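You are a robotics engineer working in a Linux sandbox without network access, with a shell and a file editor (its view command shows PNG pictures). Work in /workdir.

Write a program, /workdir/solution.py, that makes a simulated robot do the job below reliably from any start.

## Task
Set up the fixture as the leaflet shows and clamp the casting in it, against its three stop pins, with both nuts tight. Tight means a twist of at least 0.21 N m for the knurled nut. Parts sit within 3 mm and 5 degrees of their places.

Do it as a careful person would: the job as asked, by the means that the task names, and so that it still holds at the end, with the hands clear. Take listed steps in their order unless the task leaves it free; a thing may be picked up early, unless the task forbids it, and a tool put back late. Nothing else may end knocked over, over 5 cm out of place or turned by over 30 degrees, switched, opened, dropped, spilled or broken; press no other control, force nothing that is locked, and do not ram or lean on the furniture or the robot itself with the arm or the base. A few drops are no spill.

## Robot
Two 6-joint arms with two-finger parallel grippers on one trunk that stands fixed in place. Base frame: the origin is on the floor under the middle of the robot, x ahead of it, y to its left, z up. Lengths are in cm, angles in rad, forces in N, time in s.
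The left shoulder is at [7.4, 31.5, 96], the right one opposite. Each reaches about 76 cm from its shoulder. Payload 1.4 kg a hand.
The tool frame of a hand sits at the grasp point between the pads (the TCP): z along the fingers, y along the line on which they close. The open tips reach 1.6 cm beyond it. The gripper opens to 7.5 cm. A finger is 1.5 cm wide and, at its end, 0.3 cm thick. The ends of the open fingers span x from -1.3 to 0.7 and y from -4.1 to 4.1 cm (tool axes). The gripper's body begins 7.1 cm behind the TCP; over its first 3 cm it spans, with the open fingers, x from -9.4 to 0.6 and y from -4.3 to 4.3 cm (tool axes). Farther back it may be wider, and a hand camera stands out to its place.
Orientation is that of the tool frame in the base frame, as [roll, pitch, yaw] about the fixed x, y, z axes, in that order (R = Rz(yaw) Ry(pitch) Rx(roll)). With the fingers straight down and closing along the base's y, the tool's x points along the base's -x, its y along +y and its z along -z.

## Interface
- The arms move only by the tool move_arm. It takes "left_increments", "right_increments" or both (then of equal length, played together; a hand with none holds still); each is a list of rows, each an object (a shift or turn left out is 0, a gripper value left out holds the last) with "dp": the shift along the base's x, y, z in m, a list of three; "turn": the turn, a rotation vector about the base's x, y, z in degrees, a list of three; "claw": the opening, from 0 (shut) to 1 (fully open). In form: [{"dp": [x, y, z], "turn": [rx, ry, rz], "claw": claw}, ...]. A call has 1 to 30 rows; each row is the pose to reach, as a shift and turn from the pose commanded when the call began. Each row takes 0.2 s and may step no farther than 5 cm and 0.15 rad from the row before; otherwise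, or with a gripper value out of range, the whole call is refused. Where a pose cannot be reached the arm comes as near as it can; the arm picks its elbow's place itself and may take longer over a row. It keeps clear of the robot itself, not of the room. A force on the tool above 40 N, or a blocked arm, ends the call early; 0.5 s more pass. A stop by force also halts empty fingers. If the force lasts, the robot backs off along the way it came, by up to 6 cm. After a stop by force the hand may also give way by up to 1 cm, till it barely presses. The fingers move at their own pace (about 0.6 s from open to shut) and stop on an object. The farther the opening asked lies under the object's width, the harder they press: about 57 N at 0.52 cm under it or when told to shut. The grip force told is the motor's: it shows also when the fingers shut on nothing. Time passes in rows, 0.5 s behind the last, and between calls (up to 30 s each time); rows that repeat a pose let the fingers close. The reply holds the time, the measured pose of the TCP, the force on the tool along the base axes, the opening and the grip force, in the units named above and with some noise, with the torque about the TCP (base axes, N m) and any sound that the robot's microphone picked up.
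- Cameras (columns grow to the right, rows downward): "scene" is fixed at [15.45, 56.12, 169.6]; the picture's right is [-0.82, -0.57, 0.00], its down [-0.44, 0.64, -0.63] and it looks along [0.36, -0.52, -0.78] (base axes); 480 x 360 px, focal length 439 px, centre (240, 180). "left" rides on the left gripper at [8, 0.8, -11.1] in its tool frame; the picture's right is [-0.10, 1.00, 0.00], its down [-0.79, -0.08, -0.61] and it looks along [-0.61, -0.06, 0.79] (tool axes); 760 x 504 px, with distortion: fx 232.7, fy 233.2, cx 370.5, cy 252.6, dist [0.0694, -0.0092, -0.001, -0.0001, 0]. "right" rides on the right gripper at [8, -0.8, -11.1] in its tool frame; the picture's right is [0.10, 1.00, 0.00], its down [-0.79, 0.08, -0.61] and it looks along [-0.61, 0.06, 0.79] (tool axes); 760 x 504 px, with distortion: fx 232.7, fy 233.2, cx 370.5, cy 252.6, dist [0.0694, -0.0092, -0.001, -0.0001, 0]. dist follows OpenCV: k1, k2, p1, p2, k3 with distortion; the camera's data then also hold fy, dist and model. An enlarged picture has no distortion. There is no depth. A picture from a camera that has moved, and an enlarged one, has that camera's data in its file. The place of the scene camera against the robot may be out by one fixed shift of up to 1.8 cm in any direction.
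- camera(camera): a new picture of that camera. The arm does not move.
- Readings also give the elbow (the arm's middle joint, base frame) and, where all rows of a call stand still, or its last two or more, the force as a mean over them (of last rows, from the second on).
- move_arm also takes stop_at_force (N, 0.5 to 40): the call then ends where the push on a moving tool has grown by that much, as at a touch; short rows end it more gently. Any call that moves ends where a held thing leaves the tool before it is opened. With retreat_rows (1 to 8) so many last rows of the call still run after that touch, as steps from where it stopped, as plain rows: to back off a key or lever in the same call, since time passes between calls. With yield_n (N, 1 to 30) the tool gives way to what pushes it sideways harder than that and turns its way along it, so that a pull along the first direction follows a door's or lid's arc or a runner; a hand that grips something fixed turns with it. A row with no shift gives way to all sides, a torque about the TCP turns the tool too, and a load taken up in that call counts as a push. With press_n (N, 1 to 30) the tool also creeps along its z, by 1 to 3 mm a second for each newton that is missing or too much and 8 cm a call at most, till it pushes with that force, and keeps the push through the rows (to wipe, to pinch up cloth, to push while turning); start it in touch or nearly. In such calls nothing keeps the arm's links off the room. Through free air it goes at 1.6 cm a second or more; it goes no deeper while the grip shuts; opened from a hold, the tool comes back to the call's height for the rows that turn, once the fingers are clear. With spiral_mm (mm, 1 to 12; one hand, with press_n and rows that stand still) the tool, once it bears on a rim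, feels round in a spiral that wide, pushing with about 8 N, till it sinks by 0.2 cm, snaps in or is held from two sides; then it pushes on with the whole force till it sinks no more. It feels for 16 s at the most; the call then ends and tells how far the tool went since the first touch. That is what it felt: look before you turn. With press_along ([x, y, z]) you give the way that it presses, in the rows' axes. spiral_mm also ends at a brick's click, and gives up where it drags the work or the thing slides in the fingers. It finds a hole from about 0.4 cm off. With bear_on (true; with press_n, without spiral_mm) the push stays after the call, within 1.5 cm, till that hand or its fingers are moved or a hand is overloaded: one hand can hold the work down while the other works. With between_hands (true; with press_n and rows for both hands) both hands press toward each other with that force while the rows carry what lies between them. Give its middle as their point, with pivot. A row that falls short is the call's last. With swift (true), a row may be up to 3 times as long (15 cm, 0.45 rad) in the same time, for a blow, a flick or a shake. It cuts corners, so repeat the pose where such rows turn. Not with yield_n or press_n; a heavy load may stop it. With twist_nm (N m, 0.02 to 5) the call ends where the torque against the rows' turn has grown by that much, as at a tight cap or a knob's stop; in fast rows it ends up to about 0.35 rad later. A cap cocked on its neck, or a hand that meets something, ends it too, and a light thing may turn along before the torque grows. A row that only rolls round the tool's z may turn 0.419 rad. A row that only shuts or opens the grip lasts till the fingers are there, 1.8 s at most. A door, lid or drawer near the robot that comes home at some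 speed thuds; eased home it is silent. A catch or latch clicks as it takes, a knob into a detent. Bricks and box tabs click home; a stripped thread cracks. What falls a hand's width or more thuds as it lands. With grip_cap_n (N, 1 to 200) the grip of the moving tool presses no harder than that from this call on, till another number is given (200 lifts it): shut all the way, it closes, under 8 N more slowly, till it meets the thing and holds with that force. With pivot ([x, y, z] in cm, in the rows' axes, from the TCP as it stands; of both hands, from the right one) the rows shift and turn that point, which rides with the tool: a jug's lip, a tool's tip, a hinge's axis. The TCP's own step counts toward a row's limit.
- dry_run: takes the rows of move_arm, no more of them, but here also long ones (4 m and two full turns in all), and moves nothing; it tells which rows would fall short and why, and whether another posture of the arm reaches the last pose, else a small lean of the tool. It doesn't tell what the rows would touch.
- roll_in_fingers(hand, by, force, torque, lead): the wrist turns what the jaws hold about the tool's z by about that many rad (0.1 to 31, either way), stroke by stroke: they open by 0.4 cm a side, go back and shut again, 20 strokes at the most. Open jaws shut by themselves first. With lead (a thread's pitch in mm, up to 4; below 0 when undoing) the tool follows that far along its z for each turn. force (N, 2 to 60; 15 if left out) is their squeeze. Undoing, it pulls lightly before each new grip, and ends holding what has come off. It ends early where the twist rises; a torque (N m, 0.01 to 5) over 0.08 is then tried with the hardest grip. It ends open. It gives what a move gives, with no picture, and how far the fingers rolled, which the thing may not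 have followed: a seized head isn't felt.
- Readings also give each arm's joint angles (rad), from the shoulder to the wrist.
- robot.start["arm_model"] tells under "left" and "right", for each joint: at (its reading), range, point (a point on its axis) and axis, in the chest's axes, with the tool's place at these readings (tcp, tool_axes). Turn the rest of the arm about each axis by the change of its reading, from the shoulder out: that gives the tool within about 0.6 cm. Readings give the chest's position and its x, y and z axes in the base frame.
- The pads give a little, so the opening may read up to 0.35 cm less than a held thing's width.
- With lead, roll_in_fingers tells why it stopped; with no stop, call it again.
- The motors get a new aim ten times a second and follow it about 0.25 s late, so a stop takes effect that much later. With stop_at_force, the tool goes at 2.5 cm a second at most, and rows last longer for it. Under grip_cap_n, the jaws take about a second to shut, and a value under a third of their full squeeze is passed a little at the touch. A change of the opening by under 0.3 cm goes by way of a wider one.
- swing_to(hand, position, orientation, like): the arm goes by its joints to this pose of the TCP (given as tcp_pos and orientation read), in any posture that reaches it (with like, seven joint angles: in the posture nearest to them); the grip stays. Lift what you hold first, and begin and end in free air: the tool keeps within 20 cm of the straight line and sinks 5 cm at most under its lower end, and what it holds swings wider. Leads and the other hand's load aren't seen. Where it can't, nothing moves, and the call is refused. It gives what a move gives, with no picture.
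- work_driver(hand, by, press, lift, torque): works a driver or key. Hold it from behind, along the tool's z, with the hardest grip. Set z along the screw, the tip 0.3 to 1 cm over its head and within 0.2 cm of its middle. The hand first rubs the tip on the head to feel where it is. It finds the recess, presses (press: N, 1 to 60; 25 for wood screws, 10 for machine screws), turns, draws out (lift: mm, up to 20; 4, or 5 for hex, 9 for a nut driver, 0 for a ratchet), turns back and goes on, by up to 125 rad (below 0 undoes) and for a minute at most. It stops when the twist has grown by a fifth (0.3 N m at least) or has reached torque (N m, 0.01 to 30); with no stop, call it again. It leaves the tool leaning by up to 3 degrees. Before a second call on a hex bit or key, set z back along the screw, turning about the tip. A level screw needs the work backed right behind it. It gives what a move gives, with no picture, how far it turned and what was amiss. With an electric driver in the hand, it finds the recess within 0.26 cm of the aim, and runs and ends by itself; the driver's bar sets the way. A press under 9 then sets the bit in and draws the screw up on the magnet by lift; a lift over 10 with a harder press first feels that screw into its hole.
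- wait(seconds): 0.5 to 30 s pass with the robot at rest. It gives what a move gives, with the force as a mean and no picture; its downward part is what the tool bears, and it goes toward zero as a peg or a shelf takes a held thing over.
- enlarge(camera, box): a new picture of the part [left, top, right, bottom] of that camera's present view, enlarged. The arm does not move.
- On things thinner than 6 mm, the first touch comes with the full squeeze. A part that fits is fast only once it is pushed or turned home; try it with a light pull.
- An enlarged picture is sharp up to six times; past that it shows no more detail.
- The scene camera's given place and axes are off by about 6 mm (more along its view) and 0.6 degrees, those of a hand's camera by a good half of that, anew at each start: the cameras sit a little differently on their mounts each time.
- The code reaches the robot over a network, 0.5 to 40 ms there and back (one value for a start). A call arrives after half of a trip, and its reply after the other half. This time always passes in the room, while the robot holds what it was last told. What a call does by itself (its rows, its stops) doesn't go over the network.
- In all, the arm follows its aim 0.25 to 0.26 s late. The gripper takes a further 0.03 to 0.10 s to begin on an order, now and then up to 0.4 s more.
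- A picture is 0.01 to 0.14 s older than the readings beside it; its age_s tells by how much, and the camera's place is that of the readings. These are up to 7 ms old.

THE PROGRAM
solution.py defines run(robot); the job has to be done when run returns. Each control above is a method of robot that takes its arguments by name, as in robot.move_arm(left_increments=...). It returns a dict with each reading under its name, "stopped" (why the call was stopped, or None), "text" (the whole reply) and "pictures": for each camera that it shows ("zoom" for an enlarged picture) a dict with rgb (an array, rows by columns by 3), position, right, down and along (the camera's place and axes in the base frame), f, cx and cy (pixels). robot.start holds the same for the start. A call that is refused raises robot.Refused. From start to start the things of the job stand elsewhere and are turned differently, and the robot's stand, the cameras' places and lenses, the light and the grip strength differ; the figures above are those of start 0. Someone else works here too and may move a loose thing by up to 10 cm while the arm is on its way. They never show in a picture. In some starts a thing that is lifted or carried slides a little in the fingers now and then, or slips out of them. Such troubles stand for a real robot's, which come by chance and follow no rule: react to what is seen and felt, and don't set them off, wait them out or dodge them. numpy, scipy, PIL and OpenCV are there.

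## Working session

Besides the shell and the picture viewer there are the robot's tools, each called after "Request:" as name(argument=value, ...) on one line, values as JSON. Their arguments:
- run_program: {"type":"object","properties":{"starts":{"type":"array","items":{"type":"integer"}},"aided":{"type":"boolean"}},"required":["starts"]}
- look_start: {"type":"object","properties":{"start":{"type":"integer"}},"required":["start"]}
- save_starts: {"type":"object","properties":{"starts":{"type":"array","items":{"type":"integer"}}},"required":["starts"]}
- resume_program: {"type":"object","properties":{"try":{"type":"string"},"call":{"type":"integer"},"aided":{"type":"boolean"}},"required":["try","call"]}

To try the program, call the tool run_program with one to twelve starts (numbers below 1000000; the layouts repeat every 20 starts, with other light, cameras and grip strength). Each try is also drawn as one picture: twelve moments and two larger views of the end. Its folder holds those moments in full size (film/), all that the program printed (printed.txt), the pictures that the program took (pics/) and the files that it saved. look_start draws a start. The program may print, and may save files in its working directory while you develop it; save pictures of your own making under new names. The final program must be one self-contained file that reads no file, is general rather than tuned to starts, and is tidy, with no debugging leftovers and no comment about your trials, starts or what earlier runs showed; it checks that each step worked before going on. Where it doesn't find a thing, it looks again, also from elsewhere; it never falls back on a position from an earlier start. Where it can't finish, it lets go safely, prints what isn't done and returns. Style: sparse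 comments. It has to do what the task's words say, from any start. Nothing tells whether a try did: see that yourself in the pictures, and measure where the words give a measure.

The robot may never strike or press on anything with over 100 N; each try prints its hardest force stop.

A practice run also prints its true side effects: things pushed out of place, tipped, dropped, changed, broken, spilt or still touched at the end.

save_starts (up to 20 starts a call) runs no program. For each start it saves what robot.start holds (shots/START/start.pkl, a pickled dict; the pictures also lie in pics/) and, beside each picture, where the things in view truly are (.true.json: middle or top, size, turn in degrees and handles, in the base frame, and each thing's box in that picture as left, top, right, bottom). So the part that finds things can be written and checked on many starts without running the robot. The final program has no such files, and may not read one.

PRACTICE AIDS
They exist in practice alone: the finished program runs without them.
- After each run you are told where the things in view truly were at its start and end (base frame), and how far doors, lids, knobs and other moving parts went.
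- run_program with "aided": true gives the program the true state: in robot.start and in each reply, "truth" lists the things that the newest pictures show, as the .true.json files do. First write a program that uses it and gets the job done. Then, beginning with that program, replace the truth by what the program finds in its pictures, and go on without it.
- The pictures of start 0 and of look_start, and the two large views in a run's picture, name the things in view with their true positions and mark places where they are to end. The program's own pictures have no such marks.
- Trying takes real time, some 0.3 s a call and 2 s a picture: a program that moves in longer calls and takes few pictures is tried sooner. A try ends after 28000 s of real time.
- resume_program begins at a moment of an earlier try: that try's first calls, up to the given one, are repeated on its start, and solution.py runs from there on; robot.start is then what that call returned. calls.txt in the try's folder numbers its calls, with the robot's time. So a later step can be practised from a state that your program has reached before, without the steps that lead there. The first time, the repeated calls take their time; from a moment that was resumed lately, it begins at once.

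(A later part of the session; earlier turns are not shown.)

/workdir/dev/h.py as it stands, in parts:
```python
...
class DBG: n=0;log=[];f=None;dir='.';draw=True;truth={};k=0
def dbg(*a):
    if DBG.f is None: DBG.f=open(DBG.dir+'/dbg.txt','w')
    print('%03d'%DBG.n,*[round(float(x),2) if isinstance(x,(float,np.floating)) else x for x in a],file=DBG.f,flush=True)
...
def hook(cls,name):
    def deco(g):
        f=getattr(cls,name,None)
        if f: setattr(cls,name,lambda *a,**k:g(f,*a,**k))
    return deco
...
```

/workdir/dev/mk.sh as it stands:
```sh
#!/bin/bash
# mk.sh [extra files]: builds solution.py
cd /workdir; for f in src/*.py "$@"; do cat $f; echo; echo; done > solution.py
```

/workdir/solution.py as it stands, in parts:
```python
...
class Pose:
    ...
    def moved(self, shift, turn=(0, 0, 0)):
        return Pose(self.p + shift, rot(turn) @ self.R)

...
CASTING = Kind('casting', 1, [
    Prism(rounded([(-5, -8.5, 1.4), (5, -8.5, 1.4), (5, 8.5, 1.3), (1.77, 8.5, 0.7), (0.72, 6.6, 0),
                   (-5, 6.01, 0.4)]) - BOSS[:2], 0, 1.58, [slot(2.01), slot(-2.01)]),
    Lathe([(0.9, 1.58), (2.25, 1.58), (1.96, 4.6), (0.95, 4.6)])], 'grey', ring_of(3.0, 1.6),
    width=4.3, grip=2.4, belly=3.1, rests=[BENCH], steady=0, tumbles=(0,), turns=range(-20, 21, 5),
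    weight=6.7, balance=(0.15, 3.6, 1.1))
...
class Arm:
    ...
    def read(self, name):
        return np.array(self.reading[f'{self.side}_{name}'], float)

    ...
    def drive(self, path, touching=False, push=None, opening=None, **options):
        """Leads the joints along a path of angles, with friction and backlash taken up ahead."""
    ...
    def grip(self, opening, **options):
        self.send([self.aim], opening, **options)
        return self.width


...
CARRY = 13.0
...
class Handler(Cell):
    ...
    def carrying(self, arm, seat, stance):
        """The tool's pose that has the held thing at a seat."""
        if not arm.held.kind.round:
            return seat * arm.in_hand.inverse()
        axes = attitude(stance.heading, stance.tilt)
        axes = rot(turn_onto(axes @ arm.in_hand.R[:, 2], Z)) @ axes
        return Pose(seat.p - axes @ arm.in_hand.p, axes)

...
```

```bash
cd /workdir; cat > dev/x11.py <<'E'
DBG.t0=time.time();DBG.dropped=set();DBG.rng=np.random.default_rng(3)
class Enough(BaseException): pass
@hook(Handler,'bring')
def _(f,c,arm,seat,stance,lift):
    key=(arm.held.kind.name,tuple(seat.p))
    if c.robot.start['left_tcp_pos'][0]>25 and key not in DBG.dropped and arm.held.kind is not CASTING:
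        DBG.dropped.add(key)
        route=arm.route(c.carrying(arm,seat.moved(4*Z),stance),CARRY)
        arm.drive(route[:int(len(route)*DBG.rng.uniform(.1,.9))+1])
        dbg('DROP',arm.held.kind.name,(arm.pose*arm.in_hand).p)
        arm.grip(arm.width+1);arm.grip(0)
    return f(c,arm,seat,stance,lift)
@hook(Job,'persist')
def _(f,c,name,*a):
    if c.robot.start['left_tcp_pos'][0]>25 and time.time()-DBG.t0>45*60: return False
    dbg('STEP',name,c.left.reading['t'],time.time()-DBG.t0);return f(c,name,*a)
E
dev/mk.sh dev/h.py dev/x11.py; python3 -c "exec(open('solution.py').read())"; rm -rf /tmp/src027; cp -r src /tmp/src027
cp -r runs/026_start5 /tmp/r26 2>/dev/null; timeout 280 python3 dev/replay.py runs/026_start5 | tail; cut -c1-260 /tmp/rp/dbg.txt | head -60
```

```text
replay ends at 154 move_arm
000 STEP finding the plate and the parts 0.0 0.01
002   travel r [-0.02  0.14 -0.02  0.64  0.02  0.28] elb 1.53 fr [-0.03 -0.02  0.01 -0.01 -0.12 -0.08] [ 0.30  0.82  0.46  0.43  0.28  0.38]
004   travel l [-0.01  0.19  0.24  0.39 -0.45  0.09] elb 1.54 fr [-0.03 -0.19  0.00 -0.00  0.12 -0.05] [ 0.25  0.64  0.45  0.42  0.28  0.28]
005   travel r [-0.01  0.01  0.05  0.06  0.01 -0.11] elb 1.54 fr [-0.03 -0.02  0.01 -0.01 -0.13 -0.05] [ 0.30  0.82  0.46  0.43  0.29  0.36]
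006  cal r True 0.89 121 [ 0.54 -0.25 -0.17 -0.16  0.20  0.18]
008   travel r [-0.12 -0.07 -0.14 -0.43  0.20  0.10] elb 0.81 fr [ 0.00  0.00  0.03  0.02 -0.06 -0.10] [ 0.33  0.83  0.44  0.41  0.34  0.32]
009  reg r True 0.82 455 [-0.80 -2.63 -0.29  1.22  1.27 -0.03]
010   travel r [ 0.23 -0.04 -0.18  0.17 -0.11 -0.14] elb 1.54 fr [-0.05  0.15  0.02 -0.07 -0.12 -0.09] [ 0.37  0.73  0.44  0.35  0.37  0.31]
011  reg r True 0.76 607 [ 0.37 -0.13  0.27  0.47 -0.31 -0.23]
012  survey 3.22 casting [  0.78 -29.87  -2.12] lean0 yaw-3; strap [  3.57 -38.29  -0.42] lean0 yaw4; strap [  4.68 -42.81  -0.44] lean0 yaw2
013   travel l [-0.08 -0.01  0.03 -0.01 -0.07 -0.02] elb 1.53 fr [-0.03 -0.29  0.00 -0.00  0.12 -0.05] [ 0.25  0.74  0.45  0.42  0.28  0.28]
014  cal l True 0.88 99 [-0.87 -0.07  1.07  0.04  0.11 -0.06]
016   travel l [ 0.22  0.19 -0.38  1.78  3.50  0.31] elb 0.73 fr [-0.10 -0.12 -0.07  0.05  0.08 -0.10] [ 0.20  0.85  0.50  0.38  0.26  0.25]
017  reg l True 0.93 373 [ 1.08  1.03 -0.78  0.33  2.92 -4.52]
018   travel l [ 0.03 -0.14 -0.19 -0.04 -0.06 -0.18] elb 1.53 fr [-0.03 -0.11 -0.01 -0.05  0.08 -0.08] [ 0.15  0.84  0.54  0.31  0.27  0.24]
019  reg l True 0.71 510 [ 1.16  0.60  0.22  0.68 -0.29  0.48]
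020  survey 4.48 casting [  0.78 -29.87  -2.12] lean0 yaw-3; strap [  3.57 -38.29  -0.42] lean0 yaw4; strap [  4.68 -42.81  -0.44] lean0 yaw2; knurled nut [-7.49 25.28 -1.98] lean0 yaw-0; knurled nut [-5.70 18.81 -1.98] lean0 yaw0; stop pin [ 1.20 18.26 -0.01]
020 STEP rest pad 1 32.0 10.6
020 PLAN rest pad [  1.18  22.79   0.00] [ 3.90  3.50  0.00] h-7 t32 o3.8 m0.80 h-12 t32 o3.8 m0.75 2.42
021   travel l [-0.03  0.00  0.00  0.02 -0.20 -0.21] elb 1.79 fr [-0.03 -0.18  0.04 -0.11  0.05 -0.16] [ 0.15  0.81  0.57  0.36  0.28  0.27]
022  again rest pad True 0.67* 0.23 [-0.49  0.07 -0.13  0.33  0.28 -0.00]
024  again rest pad True 0.71* [ 0.05  0.00 -0.04  0.42  0.54  0.00]
025   nudge [ 0.20 -0.04 -0.59] -> [ 0.08 -0.03 -0.06] [-0.10  0.10  0.00]
026   grip 0 1.63 51.7 [ 0.13 -0.02  0.04 -0.10 -0.34  0.10]
027   go [ 0.16 -0.03  0.11 -0.05 -0.33 -0.00] F [ 1.90  0.60 -2.20]
028   travel l [ 0.17 -0.22  0.17  0.09 -0.53  0.05] elb 1.27 fr [-0.03 -0.08 -0.05 -0.13  0.05 -0.11] [ 0.15  0.85  0.52  0.36  0.28  0.29]
029  reg l True 0.96 391 [ 0.14 -0.13 -0.03 -0.20  0.17 -0.83]
029  held True 0.87 0.90* 0.55 [ 0.21  0.01 -0.25 -0.28  1.10  0.17] at [ 3.50  3.64  2.10] 1.73 -5.38
030   go [ 0.17 -0.17  0.22 -0.00 -0.53  0.08] F [-1.70  1.20  2.10]
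031  reg l True 0.87 238 [ 0.03  0.05  0.03 -0.02 -0.03  0.12]
031  held True 0.77* [ 0.00 -0.00  0.01 -0.09  0.13  0.06] at [ 3.73  3.71  0.24] 0.62 -4.46
032   nudge [ 0.17 -0.21  0.06] -> [ 0.14  0.00 -0.03] [ 0.40 -0.50  0.20]
033   nudge [ 0.14  0.00 -0.03] -> [-0.06 -0.01 -0.11] [ 0.40 -0.10  0.10]
034   go [ 0.07 -0.00  0.02  0.32 -0.05  0.13] F [-0.70  0.40  0.80]
034   lift 1.18 [-0.07 -0.02]
035   go [ 0.09  0.04  0.22  0.21 -0.20  0.18] F [-3.30  2.30  1.40]
035   lift 0.8 [-0.10 -0.06]
036   lift 0.45 [-0.10 -0.05]
037   go [ 0.06  0.06  0.13  0.16 -0.10  0.15] F [-1.80  1.20  2.70]
037   lift -0.03 [-0.06 -0.07]
037   lift -0.03 [-0.06 -0.07]
039  reg l True 0.86 161 [ 0.00  0.08 -0.03  0.05  0.07  0.10]
039  held False 0.44 0.49 0.40 [ 0.00  0.00  0.00  0.00  0.00  0.00] at [ 3.85  3.51 -1.38] 0.19 -4.56
039   lift 0.02 [-0.05  0.01]
041   grip 3.8 3.83 0.0 [-0.00  0.00 -0.00 -0.00  0.01 -0.00]
042   go [-0.04  0.01  0.05  0.08  0.23  0.04] F [-1.60 -0.60 -1.30]
043  reg l True 0.89 368 [-0.02  0.02 -0.08 -0.02  0.09  0.04]
043 INSPECT rest pad 0.81* 0.55 0.33 [-0.01  0.01 -0.03 -0.06 -0.21  0.00]
043 STEP rest pad 2 69.0 17.03
043 PLAN rest pad [  1.14  31.86   0.01] [ 0.00 -6.00  0.00] h4 t26 o3.8 m0.80 h-37 t26 o3.8 m0.72 1.9
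044   travel l [-0.17  0.08  0.14 -0.36  0.10 -0.11] elb 1.66 fr [-0.12 -0.18 -0.07 -0.03  0.00 -0.17] [ 0.19  0.78  0.57  0.43  0.28  0.32]
045  again rest pad True 0.86* 0.47 0.24 [-0.57  0.10 -0.29  0.04 -0.74 -0.00]
047  again rest pad True 0.81* [-0.03 -0.01 -0.01  0.05 -0.47  0.00]
048   nudge [-0.13 -0.03 -0.69] -> [-0.10 -0.03 -0.07] [-0.30 -0.20 -0.50]
049   grip 0 1.64 51.9 [ 0.11  0.01  0.02  0.05 -0.27 -0.11]
050   go [ 0.15  0.00  0.10  0.01 -0.28 -0.00] F [ 0.00 -0.30 -1.50]
051   travel l [-0.22  0.31 -0.03  0.19  0.52  0.42] elb 0.7 fr [-0.16 -0.35  0.11 -0.07 -0.08 -0.17] [ 0.21  0.72  0.48  0.45  0.31  0.25]
052  reg l True 1.0 297 [-0.38  0.07 -0.04  0.76  0.10  0.00]
052  held True 0.88* 0.77 0.82 [ 0.05 -0.02 -0.01  0.08  1.54 -0.04] at [-0.22 -6.17  2.18] 1.67 -41.66
053   go [ 0.08  0.01  0.35 -0.58 -0.30  0.09] F [ 6.80 -5.30 -0.20]
```

Request:
run_program(starts=[9,8])

```text
start 9: the program crashed; ended at 744 s after 445 calls; force stops 0; side effects: fx nut1 is still touched; picture: runs/027_start9/film.png
truly, at the start (base frame, cm): rest pad middle [53.3, 31.7, 76.0], turned -90.0 degrees; rest pad middle [53.3, 22.7, 76.0], turned -90.0 degrees; rest pad middle [58.7, 27.2, 76.0], turned -90.0 degrees; stop pin middle [58.7, 31.7, 77.3], turned -90.0 degrees; stop pin middle [58.8, 18.3, 77.3], turned -90.0 degrees; stop pin middle [53.3, 18.3, 77.3], turned -90.0 degrees; heel post middle [53.3, 27.2, 77.1], turned -90.0 degrees; heel post middle [58.7, 22.8, 77.1], turned -90.0 degrees; master casting middle [56.7, -23.3, 76.3], turned -95.0 degrees; strap clamp middle [56.8, -39.7, 76.2], turned -90.0 degrees; thick washer middle [50.6, 39.9, 74.9], turned -89.0 degrees; strap clamp middle [56.0, -43.5, 76.2],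 turned -90.0 degrees; thick washer middle [56.5, 39.8, 75.1], turned -94.0 degrees; knurled nut middle [43.2, 31.5, 74.9], turned -101.0 degrees; knurled nut middle [44.9, 19.9, 74.9], turned -95.0 degrees
truly, at the end (base frame, cm): rest pad middle [52.0, -6.0, 76.0], turned -128.0 degrees; rest pad middle [55.9, 3.5, 76.0], turned -94.0 degrees; rest pad middle [48.1, 3.5, 76.0], turned -104.0 degrees; stop pin middle [50.0, -9.3, 77.3], turned -135.0 degrees; stop pin middle [57.8, 7.2, 77.3], turned -85.0 degrees; stop pin middle [57.8, -5.5, 77.3], turned -125.0 degrees; heel post middle [61.8, 3.5, 77.1], turned -96.0 degrees; heel post middle [42.2, 3.5, 77.1], turned -87.0 degrees; master casting middle [52.1, -0.1, 79.7], turned -90.0 degrees; strap clamp middle [59.0, 3.5, 79.6], turned -90.0 degrees; thick washer middle [58.9, 3.5, 80.5], turned -168.0 degrees; strap clamp middle [45.0, 3.5, 79.6], turned 90.0 degrees; thick washer middle [45.1, 3.6, 80.5], turned 177.0 degrees; knurled nut middle [43.2, 31.5, 74.9], turned -101.0 degrees; knurled nut middle [58.9, 3.5, 82.4], turned 166.0 degrees; leaflet middle [82.5, -7.5, 87.3], turned -89.0 degrees
Traceback (most recent call last):
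  File "solution.py", line 2008, in run
    try: _run(Logged(robot))
         ~~~~^^^^^^^^^^^^^^^
  File "solution.py", line 1869, in run
    while steps and job.persist(*steps[0]):
                    ~~~~~~~~~~~^^^^^^^^^^^
  File "solution.py", line 1911, in <lambda>
    if f: setattr(cls,name,lambda *a,**k:g(f,*a,**k))
                                         ~^^^^^^^^^^
  File "solution.py", line 2039, in _
    dbg('STEP',name,c.left.reading['t'],time.time()-DBG.t0);return f(c,name,*a)
                                                                   ~^^^^^^^^^^^
  File "solution.py", line 1857, in persist
    step(*arguments)
    ~~~~^^^^^^^^^^^^
  File "solution.py", line 1824, in set_nut
    self.run_down(arm, nut, tilt, first, last)
    ~~~~~~~~~~~~~^^^^^^^^^^^^^^^^^^^^^^^^^^^^^
  File "solution.py", line 1802, in run_down
    self.turn_nut(arm, nut, first - last, 8, opening=0, grip_cap_n=14, twist_nm=0.3, push=(PINCH, -Z))
    ~~~~~~~~~~~~~^^^^^^^^^^^^^^^^^^^^^^^^^^^^^^^^^^^^^^^^^^^^^^^^^^^^^^^^^^^^^^^^^^^^^^^^^^^^^^^^^^^^^
  File "solution.py", line 1911, in <lambda>
    if f: setattr(cls,name,lambda *a,**k:g(f,*a,**k))
                                         ~^^^^^^^^^^
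  File "solution.py", line 2021, in _
    r=f(c,arm,nut,*a,**k);dbg('  turn',k.get('twist_nm'),r,bool(arm.reading['stopped']),arm.twist(nut.pose.p),nut.pose.p[2],arm.read('wrist_force'),arm.reading['t']);return r
                                                                                        ^^^^^^^^^
AttributeError: 'Arm' object has no attribute 'twist'

start 8: the program ran to its end; ended at 888 s after 352 calls; force stops 0; side effects: none; picture: runs/027_start8/film.png
truly, at the start (base frame, cm): rest pad middle [53.3, 31.7, 76.0], turned -90.0 degrees; rest pad middle [53.3, 22.7, 76.0], turned -90.0 degrees; rest pad middle [58.7, 27.2, 76.0], turned -90.0 degrees; stop pin middle [58.7, 31.7, 77.3], turned -90.0 degrees; stop pin middle [58.8, 18.3, 77.3], turned -90.0 degrees; stop pin middle [53.3, 18.3, 77.3], turned -90.0 degrees; heel post middle [53.3, 27.2, 77.1], turned -90.0 degrees; heel post middle [58.7, 22.8, 77.1], turned -90.0 degrees; master casting middle [48.1, -25.2, 76.3], turned -84.0 degrees; strap clamp middle [55.2, -38.6, 76.2], turned -89.0 degrees; thick washer middle [53.4, 39.5, 76.1], turned -90.0 degrees; strap clamp middle [56.1, -44.1, 76.2], turned -82.0 degrees; thick washer middle [58.6, 39.5, 76.1], turned -90.0 degrees; knurled nut middle [37.8, 17.1, 74.9], turned -109.0 degrees; knurled nut middle [47.6, 18.4, 74.9], turned -96.0 degrees
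truly, at the end (base frame, cm): rest pad middle [56.9, 23.7, 76.9], turned 116.0 degrees; rest pad middle [55.9, 3.5, 76.0], turned -95.0 degrees; rest pad middle [58.8, 27.3, 76.0], turned -90.0 degrees; stop pin middle [58.7, 31.7, 77.3], turned -90.0 degrees; stop pin middle [58.8, 18.3, 77.3], turned -90.0 degrees; stop pin middle [53.3, 18.3, 77.3], turned -90.0 degrees; heel post middle [53.3, 27.2, 77.1], turned -90.0 degrees; heel post middle [58.8, 22.7, 77.1], turned -90.0 degrees; master casting middle [48.1, -25.2, 76.3], turned -84.0 degrees; strap clamp middle [55.2, -38.6, 76.2], turned -89.0 degrees; thick washer middle [53.4, 39.5, 76.1], turned -90.0 degrees; strap clamp middle [56.1, -44.1, 76.2], turned -82.0 degrees; thick washer middle [58.6, 39.5, 76.1], turned -90.0 degrees; knurled nut middle [37.8, 17.1, 74.9], turned -109.0 degrees; knurled nut middle [47.6, 18.4, 74.9], turned -96.0 degrees; leaflet middle [77.6, -10.6, 87.3], turned -109.0 degrees
rest pad 1: the rest pad has slipped in the fingers.
rest pad 2: the rest pad has slipped in the fingers.
rest pad 2: no rest pad can be taken.
rest pad 2: no rest pad can be taken.
rest pad 2: no rest pad can be taken.
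Not done: rest pad 2, rest pad 3, stop pin 1, stop pin 2, stop pin 3, heel post 1, heel post 2, casting, far strap, near strap, far washer, near washer, far knurled nut, near knurled nut.
```

```bash
cd /workdir; sed -i 's/,arm.twist(nut.pose.p)//' dev/h.py; grep -vE ' (nudge|reg|travel|go|lift) ' runs/027_start8/dbg.txt | cut -c1-330 | sed -n '5,130p'
```

```text
020  survey 12.49 casting [ -3.32 -30.17  -2.11] lean0 yaw5; strap [  3.23 -38.62  -0.44] lean0 yaw1; strap [  4.12 -44.07  -0.44] lean0 yaw8; knurled nut [-4.57 18.35 -1.99] lean0 yaw0; stop pin [ 1.19 18.25 -0.01] lean0 yaw-0; rest pad [  1.16  22.78   0.01] lean0 yaw-0; heel post [ 1.19 27.31 -0.02] lean0 yaw0; rest pad [  1.
020 STEP rest pad 1 30.8 56.09
020 PLAN rest pad [  1.16  22.78   0.01] [ 3.90  3.50  0.00] h-8 t32 o3.8 m0.80 h-12 t32 o3.8 m0.75 2.73
022  again rest pad True 0.64* 0.21 0.25 [-0.38  0.16 -0.19  0.19  0.26  0.00]
024  again rest pad True 0.71* [ 0.02 -0.10 -0.06  0.13  1.00  0.00]
029   grip 0 1.65 50.0 [-0.01 -0.00 -0.01 -0.00  0.02 -0.00]
031 DROP rest pad [-0.10 23.04  8.17]
032   grip 2.65 2.67 0.0 [ 0.02  0.01  0.08  0.06 -0.11  0.04]
034   grip 1.62 1.6 0.1 [ 0.00 -0.04  0.01 -0.11 -0.00 -0.06]
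036 HUNT rest pad
039  sight [-6.00 26.00 -1.00] 5.59 m1.50 rest pad [  0.16  22.88   1.23] lean2 yaw0; m1.38 rest pad [ 1.27 22.59 -0.25] lean1 yaw0; m0.89 rest pad [  0.32  22.85   0.88] lean89 yaw70; m0.89 rest pad [  1.52  22.54   1.01] lean88 yaw-103
040  sight [12.00 26.00 -1.00] 7.06 m1.48 rest pad [  0.90  22.68   0.15] lean1 yaw0; m1.43 rest pad [  0.20  22.86   1.05] lean3 yaw0; m0.83 rest pad [  0.16  22.91   0.99] lean90 yaw70; m0.79 rest pad [  0.52  22.79   0.90] lean93 yaw-133
041  sight [ 0.00  0.00 -1.00] 5.84 m0.62 rest pad [ 1.70  5.77  1.25] lean3 yaw0; m0.60 rest pad [-1.03 -4.48  0.85] lean88 yaw-97; m0.52 rest pad [-0.66 -4.50  0.93] lean90 yaw146; m0.51 rest pad [-1.04 -4.75  0.91] lean91 yaw-81
042  sight [ 2.00 48.00 -1.00] 4.17 
045  sight [  0.16  22.88   1.22] 3.93 m1.38 rest pad [  0.44  22.87   0.62] lean2 yaw0; m1.36 rest pad [  0.19  22.87   1.04] lean3 yaw-0; m0.86 rest pad [ 1.62 22.47 -1.18] lean72 yaw-98; m0.69 rest pad [ 1.19 22.62 -1.07] lean72 yaw66
045 EXAMINE rest pad [  0.16  22.88   1.22] True rest pad [  0.44  22.87   0.62] lean2 yaw0
045 PLAN rest pad [  0.44  22.87   0.62] [ 3.90  3.50  0.00] h-9 t32 o3.8 m0.80 h-13 t32 o3.8 m0.75 3.8
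047  again rest pad True 0.68* 0.33 0.26 [ 0.00 -0.12  0.56  0.17 -0.29 -0.01]
049  again rest pad True 0.74* [-0.06 -0.02  0.01 -0.54 -0.34  0.01]
051   grip 0 1.66 50.2 [-0.04  0.02 -0.07 -0.05  0.06  0.38]
054  held True 0.93* 0.82 0.75 [-0.09  0.01 -0.06 -0.13  1.11  0.09] at [ 3.55  3.55  2.07] 1.55 -4.98
056  held True 0.78* [ 0.04 -0.01 -0.04 -0.13  0.21  0.09] at [ 3.77  3.54  0.46] 0.61 -4.55
065  held True 0.79* [ 0.01 -0.00 -0.02  0.03 -0.04 -0.01] at [ 4.21  3.56 -0.01] 0.72 -4.64
067  held True 0.72* [ 0.00 -0.00 -0.01 -0.13 -0.19  0.09] at [ 3.74  3.59 -0.07] 0.17 -4.47
071  held True 0.79* [ 0.00  0.00  0.01  0.05  0.22 -0.03] at [ 3.80  3.53  0.25] 0.17 -4.24
077  held True 0.47* [ 0.04 -0.03 -0.06 -0.17 -0.47  0.10] at [ 3.83  3.50 -1.36] 0.77 -4.68
079   grip 3.8 3.85 0.0 [ 0.01 -0.00  0.00  0.00 -0.01  0.00]
081 INSPECT rest pad 0.80* 0.54 0.32 [-0.02  0.01 -0.03  0.00  0.08  0.00]
081 STEP rest pad 2 137.8 247.68
081 PLAN rest pad [  1.13  31.84   0.00] [ 0.00 -6.00  0.00] h2 t26 o3.8 m0.80 h-39 t26 o3.8 m0.71 2.07
083  again rest pad True 0.83* 0.32 0.22 [-0.09  0.17 -0.32  0.44 -0.72 -0.00]
085  again rest pad True 0.77* [-0.01 -0.03 -0.01  0.00 -0.04 -0.00]
088   grip 0 1.67 50.1 [-0.01 -0.04 -0.02 -0.12  0.02 -0.05]
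090 DROP rest pad [  2.74  26.10  11.13]
091 TEXT heard: thud
091   grip 2.67 2.66 0.2 [ 0.00 -0.04  0.02 -0.06 -0.02  0.07]
093   grip 1.6 1.59 0.0 [ 0.00 -0.01  0.00 -0.02 -0.01 -0.00]
094 HUNT rest pad
097  sight [-6.00 26.00 -1.00] 4.8 m1.18 rest pad [  4.96  23.70   0.81] lean88 yaw127; m0.80 rest pad [  4.67  23.89   0.96] lean88 yaw142; m0.74 rest pad [ 5.90 24.25 -0.61] lean0 yaw-0; m0.74 rest pad [  5.59  24.83   0.87] lean86 yaw-47
098  sight [12.00 26.00 -1.00] 4.76 m1.25 rest pad [  4.94  23.73   0.76] lean89 yaw127; m1.12 rest pad [  4.83  23.74   0.88] lean92 yaw124; m0.82 rest pad [  5.99  24.58   0.83] lean91 yaw-52; m0.79 rest pad [  4.27  23.45   1.50] lean1 yaw-0
099  sight [ 0.00  0.00 -1.00] 3.83 m0.58 rest pad [-1.77 -2.76  1.34] lean2 yaw0; m0.54 rest pad [-0.63 -4.50  0.93] lean88 yaw148; m0.51 rest pad [ 5.13  2.33  0.84] lean90 yaw-133; m0.48 rest pad [-0.99 -4.55  0.83] lean91 yaw-84
100  sight [ 2.00 48.00 -1.00] 3.79 
103  sight [  4.93  23.73   0.76] 4.0 m1.07 rest pad [  4.94  23.70   0.76] lean89 yaw127; m1.05 rest pad [  4.89  23.69   0.81] lean92 yaw126; m1.03 rest pad [ 6.72 23.78 -1.13] lean72 yaw-65; m0.97 rest pad [ 6.26 23.84 -1.15] lean73 yaw132
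106  sight [  4.93  23.73   0.76] 3.32 m1.13 rest pad [  4.84  23.67   0.79] lean93 yaw126; m1.13 rest pad [ 6.62 24.71 -1.14] lean71 yaw-49; m0.97 rest pad [ 8.37 24.62 -1.23] lean72 yaw-82; m0.96 rest pad [  4.78  23.65   0.89] lean97 yaw125
106 EXAMINE rest pad [  4.93  23.73   0.76] True rest pad [  4.84  23.67   0.79] lean93 yaw126
106 MOVE left rest pad [  4.84  23.67   0.79] lean93 yaw126 6.48 merit 2.19 grasp 0.03 h-39 t49 l0 o3.8 len1 -> [-8.00 26.00 -2.00] h15 t19 l0 => lean 90 dir 105 yaw -165
108  again rest pad False  [ 0.00  0.00  0.00  0.00  0.00  0.00]
111  sight [  4.83  23.66   0.79] 3.63 m1.07 rest pad [  4.90  23.69   0.82] lean92 yaw125; m1.05 rest pad [  4.97  23.70   0.75] lean89 yaw127; m0.95 rest pad [ 6.31 23.62 -1.15] lean73 yaw132; m0.83 rest pad [  4.70  23.65   1.00] lean106 yaw118
114  sight [  4.83  23.66   0.79] 3.21 m1.15 rest pad [  4.90  23.67   0.80] lean93 yaw126; m1.10 rest pad [ 8.35 24.64 -1.17] lean72 yaw-81; m1.05 rest pad [  4.80  23.64   0.94] lean95 yaw125; m0.96 rest pad [ 6.93 24.31 -1.13] lean72 yaw-65
114 EXAMINE rest pad [  4.83  23.66   0.79] True rest pad [  4.90  23.67   0.80] lean93 yaw126
114 MOVE left rest pad [  4.90  23.67   0.80] lean93 yaw126 6.6 merit 2.19 grasp 0.03 h-39 t49 l0 o3.8 len1 -> [-8.00 26.00 -2.00] h15 t19 l0 => lean 90 dir 105 yaw -165
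116  again rest pad False  [ 0.00  0.00  0.00  0.00  0.00  0.00]
119  sight [  4.89  23.67   0.80] 3.55 m1.06 rest pad [  4.98  23.72   0.76] lean89 yaw127; m1.04 rest pad [  4.91  23.71   0.83] lean93 yaw125; m0.86 rest pad [  4.74  23.68   0.98] lean105 yaw119; m0.78 rest pad [ 6.49 23.49 -1.06] lean72 yaw134
122  sight [  4.89  23.67   0.80] 3.02 m1.15 rest pad [  4.90  23.70   0.83] lean93 yaw126; m1.08 rest pad [  4.89  23.70   0.84] lean93 yaw126; m1.07 rest pad [  4.85  23.68   0.91] lean95 yaw125; m0.95 rest pad [ 8.42 24.65 -1.11] lean75 yaw-82
122 EXAMINE rest pad [  4.89  23.67   0.80] True rest pad [  4.90  23.70   0.83] lean93 yaw126
122 MOVE left rest pad [  4.90  23.70   0.83] lean93 yaw126 6.27 merit 2.27 grasp 0.06 h-39 t49 l0 o3.8 len1 -> [-8.00 26.00 -2.00] h15 t19 l0 => lean 90 dir 105 yaw -165
124  again rest pad False  [ 0.00  0.00  0.00  0.00  0.00  0.00]
127  sight [  4.89  23.69   0.83] 3.62 m1.07 rest pad [  4.97  23.73   0.78] lean89 yaw127; m1.04 rest pad [  4.92  23.72   0.83] lean92 yaw125; m0.83 rest pad [  4.76  23.68   0.97] lean105 yaw119; m0.83 rest pad [ 6.33 23.71 -1.18] lean73 yaw132
130  sight [  4.89  23.69   0.83] 2.81 m1.15 rest pad [  4.93  23.71   0.92] lean93 yaw126; m1.06 rest pad [  4.92  23.71   0.94] lean93 yaw126; m1.03 rest pad [  4.84  23.68   1.05] lean95 yaw125; m0.92 rest pad [ 6.41 24.38 -1.19] lean73 yaw132
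130 EXAMINE rest pad [  4.89  23.69   0.83] True rest pad [  4.93  23.71   0.92] lean93 yaw126
130 MOVE left rest pad [  4.93  23.71   0.92] lean93 yaw126 6.11 merit 2.47 grasp 0.13 h-39 t49 l0 o3.8 len1 -> [-8.00 26.00 -2.00] h15 t19 l0 => lean 90 dir 105 yaw -165
132  again rest pad False  [ 0.00  0.00  0.00  0.00  0.00  0.00]
135  sight [  4.92  23.70   0.93] 3.91 m1.10 rest pad [  4.93  23.73   0.82] lean92 yaw126; m1.03 rest pad [  4.91  23.72   0.84] lean92 yaw125; m0.89 rest pad [ 6.38 23.68 -1.16] lean73 yaw133; m0.88 rest pad [  4.74  23.69   0.99] lean105 yaw119
138  sight [  4.92  23.70   0.93] 4.51 m1.14 rest pad [  4.89  23.71   0.84] lean93 yaw126; m1.07 rest pad [  4.88  23.70   0.85] lean93 yaw126; m1.06 rest pad [  4.81  23.68   0.96] lean95 yaw125; m0.93 rest pad [ 8.43 24.64 -1.13] lean74 yaw-83
138 EXAMINE rest pad [  4.92  23.70   0.93] True rest pad [  4.89  23.71   0.84] lean93 yaw126
138 MOVE left rest pad [  4.89  23.71   0.84] lean93 yaw126 6.76 merit 2.31 grasp 0.07 h-39 t49 l0 o3.8 len1 -> [-8.00 26.00 -2.00] h15 t19 l0 => lean 90 dir 105 yaw -165
140  again rest pad False 0.78 [ 0.00  0.00  0.00  0.00  0.00  0.00]
143  sight [  4.88  23.70   0.84] 3.36 m1.03 rest pad [  4.94  23.73   0.82] lean91 yaw126; m1.02 rest pad [  4.92  23.73   0.85] lean92 yaw125; m0.88 rest pad [ 6.35 23.70 -1.16] lean73 yaw133; m0.84 rest pad [  4.75  23.69   0.98] lean105 yaw119
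146  sight [  4.88  23.70   0.84] 11.3 m1.15 rest pad [  4.84  23.74   0.88] lean93 yaw126; m1.06 rest pad [  4.80  23.72   0.94] lean95 yaw125; m1.05 rest pad [  4.84  23.74   0.88] lean93 yaw126; m0.92 rest pad [ 6.28 24.38 -1.17] lean73 yaw132
146 EXAMINE rest pad [  4.88  23.70   0.84] True rest pad [  4.84  23.74   0.88] lean93 yaw126
146 MOVE left rest pad [  4.84  23.74   0.88] lean93 yaw126 3.77 merit 2.32 grasp 0.08 h-39 t49 l0 o3.8 len1 -> [-8.00 26.00 -2.00] h15 t19 l0 => lean 90 dir 105 yaw -165
148  again rest pad False  [ 0.00  0.00  0.00  0.00  0.00  0.00]
151  sight [  4.83  23.73   0.88] 2.91 m1.04 rest pad [  4.91  23.74   0.86] lean92 yaw125; m1.04 rest pad [  4.99  23.75   0.78] lean89 yaw127; m0.95 rest pad [ 6.39 23.70 -1.19] lean73 yaw132; m0.84 rest pad [  4.73  23.70   1.03] lean105 yaw119
154  sight [  4.83  23.73   0.88] 3.45 m1.14 rest pad [  4.90  23.73   0.86] lean93 yaw126; m1.03 rest pad [  4.90  23.72   0.87] lean93 yaw126; m1.03 rest pad [  4.84  23.70   0.96] lean95 yaw125; m0.94 rest pad [ 6.38 24.36 -1.15] lean73 yaw132
154 EXAMINE rest pad [  4.83  23.73   0.88] True rest pad [  4.90  23.73   0.86] lean93 yaw126
154 MOVE left rest pad [  4.90  23.73   0.86] lean93 yaw126 6.39 merit 2.37 grasp 0.10 h-39 t49 l0 o3.8 len1 -> [-8.00 26.00 -2.00] h15 t19 l0 => lean 90 dir 105 yaw -165
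156  again rest pad False  [ 0.00  0.00  0.00  0.00  0.00  0.00]
159  sight [  4.90  23.72   0.86] 2.78 m1.05 rest pad [  4.92  23.74   0.85] lean92 yaw125; m1.03 rest pad [  4.96  23.74   0.81] lean90 yaw126; m0.84 rest pad [  4.74  23.70   1.01] lean105 yaw119; m0.84 rest pad [ 6.38 23.72 -1.15] lean73 yaw133
162  sight [  4.90  23.72   0.86] 2.83 m1.13 rest pad [  4.87  23.72   0.89] lean93 yaw126; m1.08 rest pad [  4.85  23.72   0.92] lean94 yaw125; m0.94 rest pad [ 6.72 24.81 -1.14] lean72 yaw-49; m0.92 rest pad [ 8.45 24.69 -1.09] lean74 yaw-82
162 EXAMINE rest pad [  4.90  23.72   0.86] True rest pad [  4.87  23.72   0.89] lean93 yaw126
162 MOVE left rest pad [  4.87  23.72   0.89] lean93 yaw126 4.36 merit 2.38 grasp 0.10 h-39 t49 l0 o3.8 len1 -> [-8.00 26.00 -2.00] h15 t19 l0 => lean 90 dir 105 yaw -165
164  again rest pad False  [ 0.00  0.00  0.00  0.00  0.00  0.00]
167  sight [  4.87  23.72   0.89] 2.16 m1.07 rest pad [  4.99  23.75   0.77] lean89 yaw127; m1.03 rest pad [  4.93  23.74   0.84] lean92 yaw125; m0.84 rest pad [  4.76  23.70   0.98] lean105 yaw119; m0.79 rest pad [ 6.34 23.85 -1.15] lean72 yaw131
170  sight [  4.87  23.72   0.89] 1.96 m1.12 rest pad [  5.00  23.72   0.96] lean93 yaw126; m1.03 rest pad [  4.99  23.72   0.97] lean93 yaw126; m1.03 rest pad [  4.94  23.70   1.04] lean96 yaw125; m0.90 rest pad [ 6.46 24.36 -1.11] lean73 yaw132
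170 EXAMINE rest pad [  4.87  23.72   0.89] True rest pad [  5.00  23.72   0.96] lean93 yaw126
170 MOVE left rest pad [  5.00  23.72   0.96] lean93 yaw126 3.97 merit 2.35 grasp 0.09 h-39 t49 l0 o3.8 len1 -> [-8.00 26.00 -2.00] h15 t19 l0 => lean 90 dir 105 yaw -165
172  again rest pad False  [ 0.00  0.00  0.00  0.00  0.00  0.00]
175  sight [  4.99  23.71   0.96] 2.23 m1.07 rest pad [  4.98  23.75   0.79] lean89 yaw127; m1.02 rest pad [  4.93  23.74   0.84] lean92 yaw125; m0.98 rest pad [ 6.39 23.85 -1.21] lean73 yaw131; m0.87 rest pad [  4.76  23.70   0.99] lean105 yaw119
178  sight [  4.99  23.71   0.96] 2.15 m1.14 rest pad [  4.91  23.72   0.84] lean93 yaw126; m1.05 rest pad [  4.90  23.72   0.86] lean93 yaw126; m1.02 rest pad [  4.85  23.71   0.94] lean97 yaw125; m1.00 rest pad [ 8.47 24.72 -1.14] lean75 yaw-82
178 EXAMINE rest pad [  4.99  23.71   0.96] True rest pad [  4.91  23.72   0.84] lean93 yaw126
178 MOVE left rest pad [  4.91  23.72   0.84] lean93 yaw126 4.01 merit 2.32 grasp 0.08 h-39 t49 l0 o3.8 len1 -> [-8.00 26.00 -2.00] h15 t19 l0 => lean 90 dir 105 yaw -165
180  again rest pad False  [ 0.00  0.00  0.00  0.00  0.00  0.00]
183  sight [  4.90  23.72   0.85] 2.48 m1.06 rest pad [  4.94  23.75   0.84] lean92 yaw125; m1.03 rest pad [  5.03  23.75   0.74] lean89 yaw127; m0.95 rest pad [ 6.37 23.72 -1.16] lean73 yaw133; m0.82 rest pad [  4.75  23.71   1.02] lean105 yaw119
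186  sight [  4.90  23.72   0.85] 2.84 m1.16 rest pad [  4.87  23.72   0.86] lean93 yaw126; m1.07 rest pad [  4.86  23.72   0.87] lean93 yaw126; m1.07 rest pad [  4.84  23.71   0.90] lean94 yaw126; m0.98 rest pad [ 8.43 24.65 -1.13] lean74 yaw-82
186 EXAMINE rest pad [  4.90  23.72   0.85] True rest pad [  4.87  23.72   0.86] lean93 yaw126
188 MOVE left rest pad [  4.87  23.72   0.86] lean93 yaw126 5.08 merit 2.33 grasp 0.08 h-39 t49 l0 o3.8 len1 -> [-8.00 26.00 -2.00] h15 t19 l0 => lean 90 dir 105 yaw -165
190  again rest pad False  [ 0.00  0.00  0.00  0.00  0.00  0.00]
193  sight [  4.86  23.71   0.86] 2.84 m1.06 rest pad [  5.00  23.76   0.78] lean89 yaw127; m1.04 rest pad [  4.93  23.75   0.86] lean93 yaw125; m0.90 rest pad [ 6.56 23.52 -1.08] lean72 yaw133; m0.85 rest pad [  4.74  23.72   1.03] lean105 yaw119
196  sight [  4.86  23.71   0.86] 2.89 m1.14 rest pad [  4.86  23.76   0.91] lean93 yaw126; m1.05 rest pad [  4.82  23.75   0.96] lean94 yaw126; m0.95 rest pad [ 6.86 24.81 -1.10] lean72 yaw-49; m0.92 rest pad [ 6.38 24.40 -1.20] lean73 yaw132
196 EXAMINE rest pad [  4.86  23.71   0.86] True rest pad [  4.86  23.76   0.91] lean93 yaw126
196 MOVE left rest pad [  4.86  23.76   0.91] lean93 yaw126 5.19 merit 2.39 grasp 0.10 h-39 t49 l0 o3.8 len1 -> [-8.00 26.00 -2.00] h15 t19 l0 => lean 90 dir 105 yaw -165
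198  again rest pad False  [ 0.00  0.00  0.00  0.00  0.00  0.00]
201  sight [  4.85  23.76   0.91] 2.84 m1.12 rest pad [  4.94  23.75   0.84] lean92 yaw125; m1.04 rest pad [  4.92  23.74   0.85] lean93 yaw125; m0.95 rest pad [ 6.41 23.72 -1.19] lean73 yaw132; m0.87 rest pad [  4.75  23.71   1.01] lean105 yaw119
204  sight [  4.85  23.76   0.91] 3.04 m1.11 rest pad [  4.84  23.72   0.91] lean93 yaw125; m1.01 rest pad [  4.83  23.72   0.95] lean96 yaw125; m0.98 rest pad [ 7.04 24.55 -1.18] lean72 yaw-65; m0.95 rest pad [ 6.30 24.36 -1.12] lean72 yaw132
204 EXAMINE rest pad [  4.85  23.76   0.91] True rest pad [  4.84  23.72   0.91] lean93 yaw125
204 MOVE left rest pad [  4.84  23.72   0.91] lean93 yaw125 3.98 merit 2.38 grasp 0.10 h-40 t49 l0 o3.8 len1 -> [-8.00 26.00 -2.00] h15 t19 l0 => lean 90 dir 105 yaw -165
206  again rest pad False  [ 0.00  0.00  0.00  0.00  0.00  0.00]
209  sight [  4.83  23.72   0.91] 2.13 m1.07 rest pad [  4.92  23.74   0.87] lean93 yaw125; m1.05 rest pad [  4.96  23.75   0.82] lean90 yaw126; m0.91 rest pad [  4.76  23.71   1.00] lean104 yaw119; m0.89 rest pad [ 6.41 23.72 -1.18] lean73 yaw133
212  sight [  4.83  23.72   0.91] 2.46 m1.14 rest pad [  4.92  23.70   0.83] lean93 yaw126; m1.06 rest pad [  4.91  23.70   0.86] lean93 yaw126; m1.06 rest pad [  4.87  23.68   0.90] lean94 yaw125; m0.94 rest pad [ 6.38 24.31 -1.17] lean73 yaw132
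212 EXAMINE rest pad [  4.83  23.72   0.91] True rest pad [  4.92  23.70   0.83] lean93 yaw126
212 MOVE left rest pad [  4.92  23.70   0.83] lean93 yaw126 4.69 merit 2.30 grasp 0.07 h-39 t49 l0 o3.8 len1 -> [-8.00 26.00 -2.00] h15 t19 l0 => lean 90 dir 105 yaw -165
214  again rest pad False  [ 0.00  0.00  0.00  0.00  0.00  0.00]
217  sight [  4.92  23.70   0.83] 2.48 m1.04 rest pad [  5.01  23.75   0.75] lean89 yaw127; m1.04 rest pad [  4.94  23.74   0.82] lean92 yaw125; m0.99 rest pad [ 6.36 23.70 -1.18] lean73 yaw133; m0.84 rest pad [  4.76  23.70   0.99] lean105 yaw119
220  sight [  4.92  23.70   0.83] 2.79 m1.14 rest pad [  4.87  23.74   0.86] lean93 yaw126; m1.05 rest pad [  4.84  23.72   0.91] lean94 yaw125; m1.04 rest pad [  4.87  23.73   0.87] lean93 yaw126; m1.03 rest pad [ 8.44 24.70 -1.11] lean75 yaw-83
220 EXAMINE rest pad [  4.92  23.70   0.83] True rest pad [  4.87  23.74   0.86] lean93 yaw126
220 MOVE left rest pad [  4.87  23.74   0.86] lean93 yaw126 4.51 merit 2.36 grasp 0.09 h-39 t49 l0 o3.8 len1 -> [-8.00 26.00 -2.00] h15 t19 l0 => lean 90 dir 105 yaw -165
222  again rest pad False  [ 0.00  0.00  0.00  0.00  0.00  0.00]
225  sight [  4.87  23.73   0.86] 2.21 m1.08 rest pad [  4.93  23.75   0.84] lean92 yaw125; m1.06 rest pad [  5.00  23.76   0.77] lean89 yaw127; m0.88 rest pad [  4.76  23.71   0.99] lean105 yaw119; m0.82 rest pad [ 6.57 23.47 -1.05] lean72 yaw131
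228  sight [  4.87  23.73   0.86] 3.2 m1.16 rest pad [  4.87  23.74   0.88] lean93 yaw126; m1.08 rest pad [  4.84  23.73   0.92] lean94 yaw125; m0.93 rest pad [ 8.40 24.73 -1.15] lean72 yaw-81; m0.90 rest pad [ 6.31 24.36 -1.13] lean73 yaw132
228 EXAMINE rest pad [  4.87  23.73   0.86] True rest pad [  4.87  23.74   0.88] lean93 yaw126
228 MOVE left rest pad [  4.87  23.74   0.88] lean93 yaw126 4.33 merit 2.38 grasp 0.10 h-39 t49 l0 o3.8 len1 -> [-8.00 26.00 -2.00] h15 t19 l0 => lean 90 dir 105 yaw -165
230  again rest pad False  [ 0.00  0.00  0.00  0.00  0.00  0.00]
233  sight [  4.86  23.73   0.88] 2.09 m1.05 rest pad [  4.93  23.74   0.85] lean93 yaw125; m1.04 rest pad [  5.00  23.75   0.77] lean89 yaw126; m0.85 rest pad [ 6.33 23.91 -1.16] lean73 yaw132; m0.82 rest pad [  4.77  23.70   0.99] lean105 yaw119
236  sight [  4.86  23.73   0.88] 2.12 m1.13 rest pad [  4.88  23.74   0.88] lean93 yaw126; m1.10 rest pad [  4.84  23.73   0.93] lean94 yaw125; m0.97 rest pad [ 8.39 24.72 -1.16] lean72 yaw-81; m0.92 rest pad [ 5.53 23.92 -0.90] lean110 yaw130
236 EXAMINE rest pad [  4.86  23.73   0.88] True rest pad [  4.88  23.74   0.88] lean93 yaw126
236 MOVE left rest pad [  4.88  23.74   0.88] lean93 yaw126 4.09 merit 2.39 grasp 0.10 h-39 t49 l0 o3.8 len1 -> [-8.00 26.00 -2.00] h15 t19 l0 => lean 90 dir 105 yaw -165
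```

```bash
cd /workdir; cat runs/027_start9/printed.txt; grep -E 'STEP|HUNT|EXAMINE|MOVE|survey|STOP|TEXT|sight|INSPECT' runs/027_start9/dbg.txt | cut -c1-420
```

```text
Traceback (most recent call last):
  File "solution.py", line 2008, in run
    try: _run(Logged(robot))
         ~~~~^^^^^^^^^^^^^^^
  File "solution.py", line 1869, in run
    while steps and job.persist(*steps[0]):
                    ~~~~~~~~~~~^^^^^^^^^^^
  File "solution.py", line 1911, in <lambda>
    if f: setattr(cls,name,lambda *a,**k:g(f,*a,**k))
                                         ~^^^^^^^^^^
  File "solution.py", line 2039, in _
    dbg('STEP',name,c.left.reading['t'],time.time()-DBG.t0);return f(c,name,*a)
                                                                   ~^^^^^^^^^^^
  File "solution.py", line 1857, in persist
    step(*arguments)
    ~~~~^^^^^^^^^^^^
  File "solution.py", line 1824, in set_nut
    self.run_down(arm, nut, tilt, first, last)
    ~~~~~~~~~~~~~^^^^^^^^^^^^^^^^^^^^^^^^^^^^^
  File "solution.py", line 1802, in run_down
    self.turn_nut(arm, nut, first - last, 8, opening=0, grip_cap_n=14, twist_nm=0.3, push=(PINCH, -Z))
    ~~~~~~~~~~~~~^^^^^^^^^^^^^^^^^^^^^^^^^^^^^^^^^^^^^^^^^^^^^^^^^^^^^^^^^^^^^^^^^^^^^^^^^^^^^^^^^^^^^
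  File "solution.py", line 1911, in <lambda>
    if f: setattr(cls,name,lambda *a,**k:g(f,*a,**k))
                                         ~^^^^^^^^^^
  File "solution.py", line 2021, in _
    r=f(c,arm,nut,*a,**k);dbg('  turn',k.get('twist_nm'),r,bool(arm.reading['stopped']),arm.twist(nut.pose.p),nut.pose.p[2],arm.read('wrist_force'),arm.reading['t']);return r
                                                                                        ^^^^^^^^^
AttributeError: 'Arm' object has no attribute 'twist'
000 STEP finding the plate and the parts 0.0 0.09
012  survey 12.97 casting [  5.07 -29.60  -2.18] lean2 yaw-4; strap [  5.76 -40.94  -0.43] lean0 yaw-0; strap [  5.14 -44.73  -0.44] lean0 yaw0
020  survey 12.91 casting [  5.07 -29.60  -2.18] lean2 yaw-4; strap [  5.76 -40.94  -0.43] lean0 yaw-0; strap [  5.14 -44.73  -0.44] lean0 yaw0; knurled nut [-7.15 19.96 -1.99] lean0 yaw0; knurled nut [-8.82 31.52 -1.97] lean0 yaw0; washer [-2.44 39.44 -0.20] lean0 yaw-0; stop pin [ 1.31 18.26 -0.01] lean0 yaw-0; rest pad [ 1.30 22.77 -0.00] lean0 yaw-0; heel post [ 1.37 27.28 -0.02] lean0 yaw-0; rest pad [ 1.32 31.8
020 STEP rest pad 1 33.9 61.28
042 INSPECT rest pad 0.80* 0.41 0.39 [-0.02  0.01 -0.02 -0.13 -0.05  0.00]
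042 STEP rest pad 2 70.4 123.37
067 INSPECT rest pad 0.80* 0.34 0.25 [-0.02  0.02 -0.02 -0.28  0.11 -0.00]
067 STEP rest pad 3 109.1 194.41
089 INSPECT rest pad 0.78* 0.72 0.30 [-0.01 -0.03 -0.07 -0.20  0.24  0.00]
089 STEP stop pin 1 145.9 263.69
112 INSPECT stop pin 0.88* 0.65 0.54 [ 0.02 -0.02  0.01  0.04  0.03  0.00]
112 STEP stop pin 2 183.1 331.68
150 INSPECT stop pin 0.79* 0.49 0.41 [ 0.12 -0.01 -0.05 -0.21 -0.71  0.00]
150 STEP stop pin 3 231.6 415.63
176 INSPECT stop pin 0.85* 0.57 0.48 [ 0.01 -0.01  0.03 -0.15 -0.20  0.00]
176 STEP heel post 1 271.4 496.92
200 INSPECT heel post 0.80* 0.59 0.41 [-0.03 -0.02 -0.00 -0.59 -0.22  0.00]
200 STEP heel post 2 313.4 575.8
223 INSPECT heel post 0.72* 0.65 0.52 [-0.02 -0.00 -0.02 -0.00  0.72 -0.00]
223 STEP casting 350.9 644.1
250 INSPECT casting 0.88* 0.39 0.27 [-0.03 -0.05 -0.07  0.19 -0.13 -0.66]
250 STEP far strap 394.8 730.57
297 INSPECT strap 0.92* 0.43 0.30 [ 0.08  0.03 -0.08  0.94 -0.20 -0.05]
297 STEP near strap 470.4 855.88
337 INSPECT strap 0.82 0.86* 0.37 [ 0.01 -0.01  0.03  0.15  0.23  0.23]
337 STEP far washer 541.7 982.02
342  sight [-2.44 39.44  0.10] 3.06 m1.17 washer [-1.31 39.94 -1.26] lean34 yaw-83; m1.08 washer [-1.33 39.92 -1.27] lean33 yaw-112; m0.99 washer [-2.21 39.80 -0.16] lean4 yaw0; m0.93 washer [-1.60 39.94 -1.26] lean6 yaw-0
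342 EXAMINE washer [-2.44 39.44  0.10] True washer [-1.31 39.94 -1.26] lean34 yaw-83
342 MOVE left washer [-1.31 39.94 -1.26] lean34 yaw-83 7.55 merit 4.02 grasp 0.60 h-0 t34 l0 o4.3 len0 -> [-8.00 38.00 -2.00] h-45 t19 l0 => lean 19 dir 135 yaw -127
361  sight [-8.09 38.06 -1.32] 4.48 m1.30 washer [-8.05 37.95 -1.90] lean0 yaw0; m0.86 washer [-7.80 37.93 -2.17] lean26 yaw-99; m0.85 washer [-7.99 38.09 -1.84] lean26 yaw-41; m0.72 washer [-8.17 37.94 -1.44] lean26 yaw-98
361 EXAMINE washer [-8.09 38.06 -1.32] True washer [-8.05 37.95 -1.90] lean0 yaw0
393 INSPECT washer 0.91* 0.42 0.23 [-0.05  0.02  0.02 -0.17 -0.29  0.00]
393 STEP near washer 645.1 1168.53
398  sight [  3.67  39.47   0.10] 4.32 m1.17 washer [ 4.61 40.12 -1.11] lean1 yaw0; m0.68 washer [ 5.13 40.13 -1.56] lean34 yaw-98; m0.64 washer [  2.00  39.72   2.89] lean2 yaw0; m0.62 washer [  4.09  40.17   0.02] lean39 yaw-58
398 EXAMINE washer [  3.67  39.47   0.10] True washer [ 4.61 40.12 -1.11] lean1 yaw0
419 INSPECT washer 0.87* 0.32 0.21 [ 0.01 -0.15 -0.19 -0.08 -0.32  0.00]
419 STEP far knurled nut 699.1 1276.75
443 INSPECT knurled nut 0.75* 0.36 0.36 [-0.07 -0.09 -0.07  0.08 -0.21 -0.00]
```

```bash
cd /workdir; ls runs/027_start8/pics | sed -n '20,50p' | tr '\n' ' '; grep -E '^10[5-9]' runs/027_start8/dbg.txt | cut -c1-200; cat dev/mont.py
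```

```text
018_left.png 020_zoom.json 020_zoom.png 023_zoom.json 023_zoom.png 024_zoom.json 024_zoom.png 027_zoom.json 027_zoom.png 029_zoom.json 029_zoom.png 046_zoom.json 046_zoom.png 047_zoom.json 047_zoom.png 048_zoom.json 048_zoom.png 050_zoom.json 050_zoom.png 052_zoom.json 052_zoom.png 055_zoom.json 055_zoom.png 056_zoom.json 056_zoom.png 059_zoom.json 059_zoom.png 061_zoom.json 061_zoom.png 067_zoom.json 067_zoom.png 105  reg l True 0.71 164 [ 0.01 -0.03 -0.03 -0.08  0.00  0.18]
106  sight [  4.93  23.73   0.76] 3.32 m1.13 rest pad [  4.84  23.67   0.79] lean93 yaw126; m1.13 rest pad [ 6.62 24.71 -1.14] lean71 yaw-49; m0.97 rest pad [ 8.37 24.62 -1.23] lean72 yaw-82; m0.96 re
106 EXAMINE rest pad [  4.93  23.73   0.76] True rest pad [  4.84  23.67   0.79] lean93 yaw126
106 MOVE left rest pad [  4.84  23.67   0.79] lean93 yaw126 6.48 merit 2.19 grasp 0.03 h-39 t49 l0 o3.8 len1 -> [-8.00 26.00 -2.00] h15 t19 l0 => lean 90 dir 105 yaw -165
107   travel l [ 0.07 -0.05 -0.14 -0.31 -0.16 -0.22] elb 1.89 fr [-0.06  0.22 -0.18 -0.12 -0.08 -0.04] [ 0.20  0.84  0.38  0.28  0.35  0.25]
108  again rest pad False  [ 0.00  0.00  0.00  0.00  0.00  0.00]
109   travel l [-0.11 -0.16 -0.18  0.18  0.30  0.24] elb 1.16 fr [-0.06  0.30 -0.18 -0.10 -0.08 -0.04] [ 0.20  0.86  0.38  0.27  0.35  0.25]
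import sys; sys.path.insert(0,'/workdir/dev')
from u import *
montage(sys.argv[3:],cols=int(sys.argv[1]),scale=float(sys.argv[2]))
```

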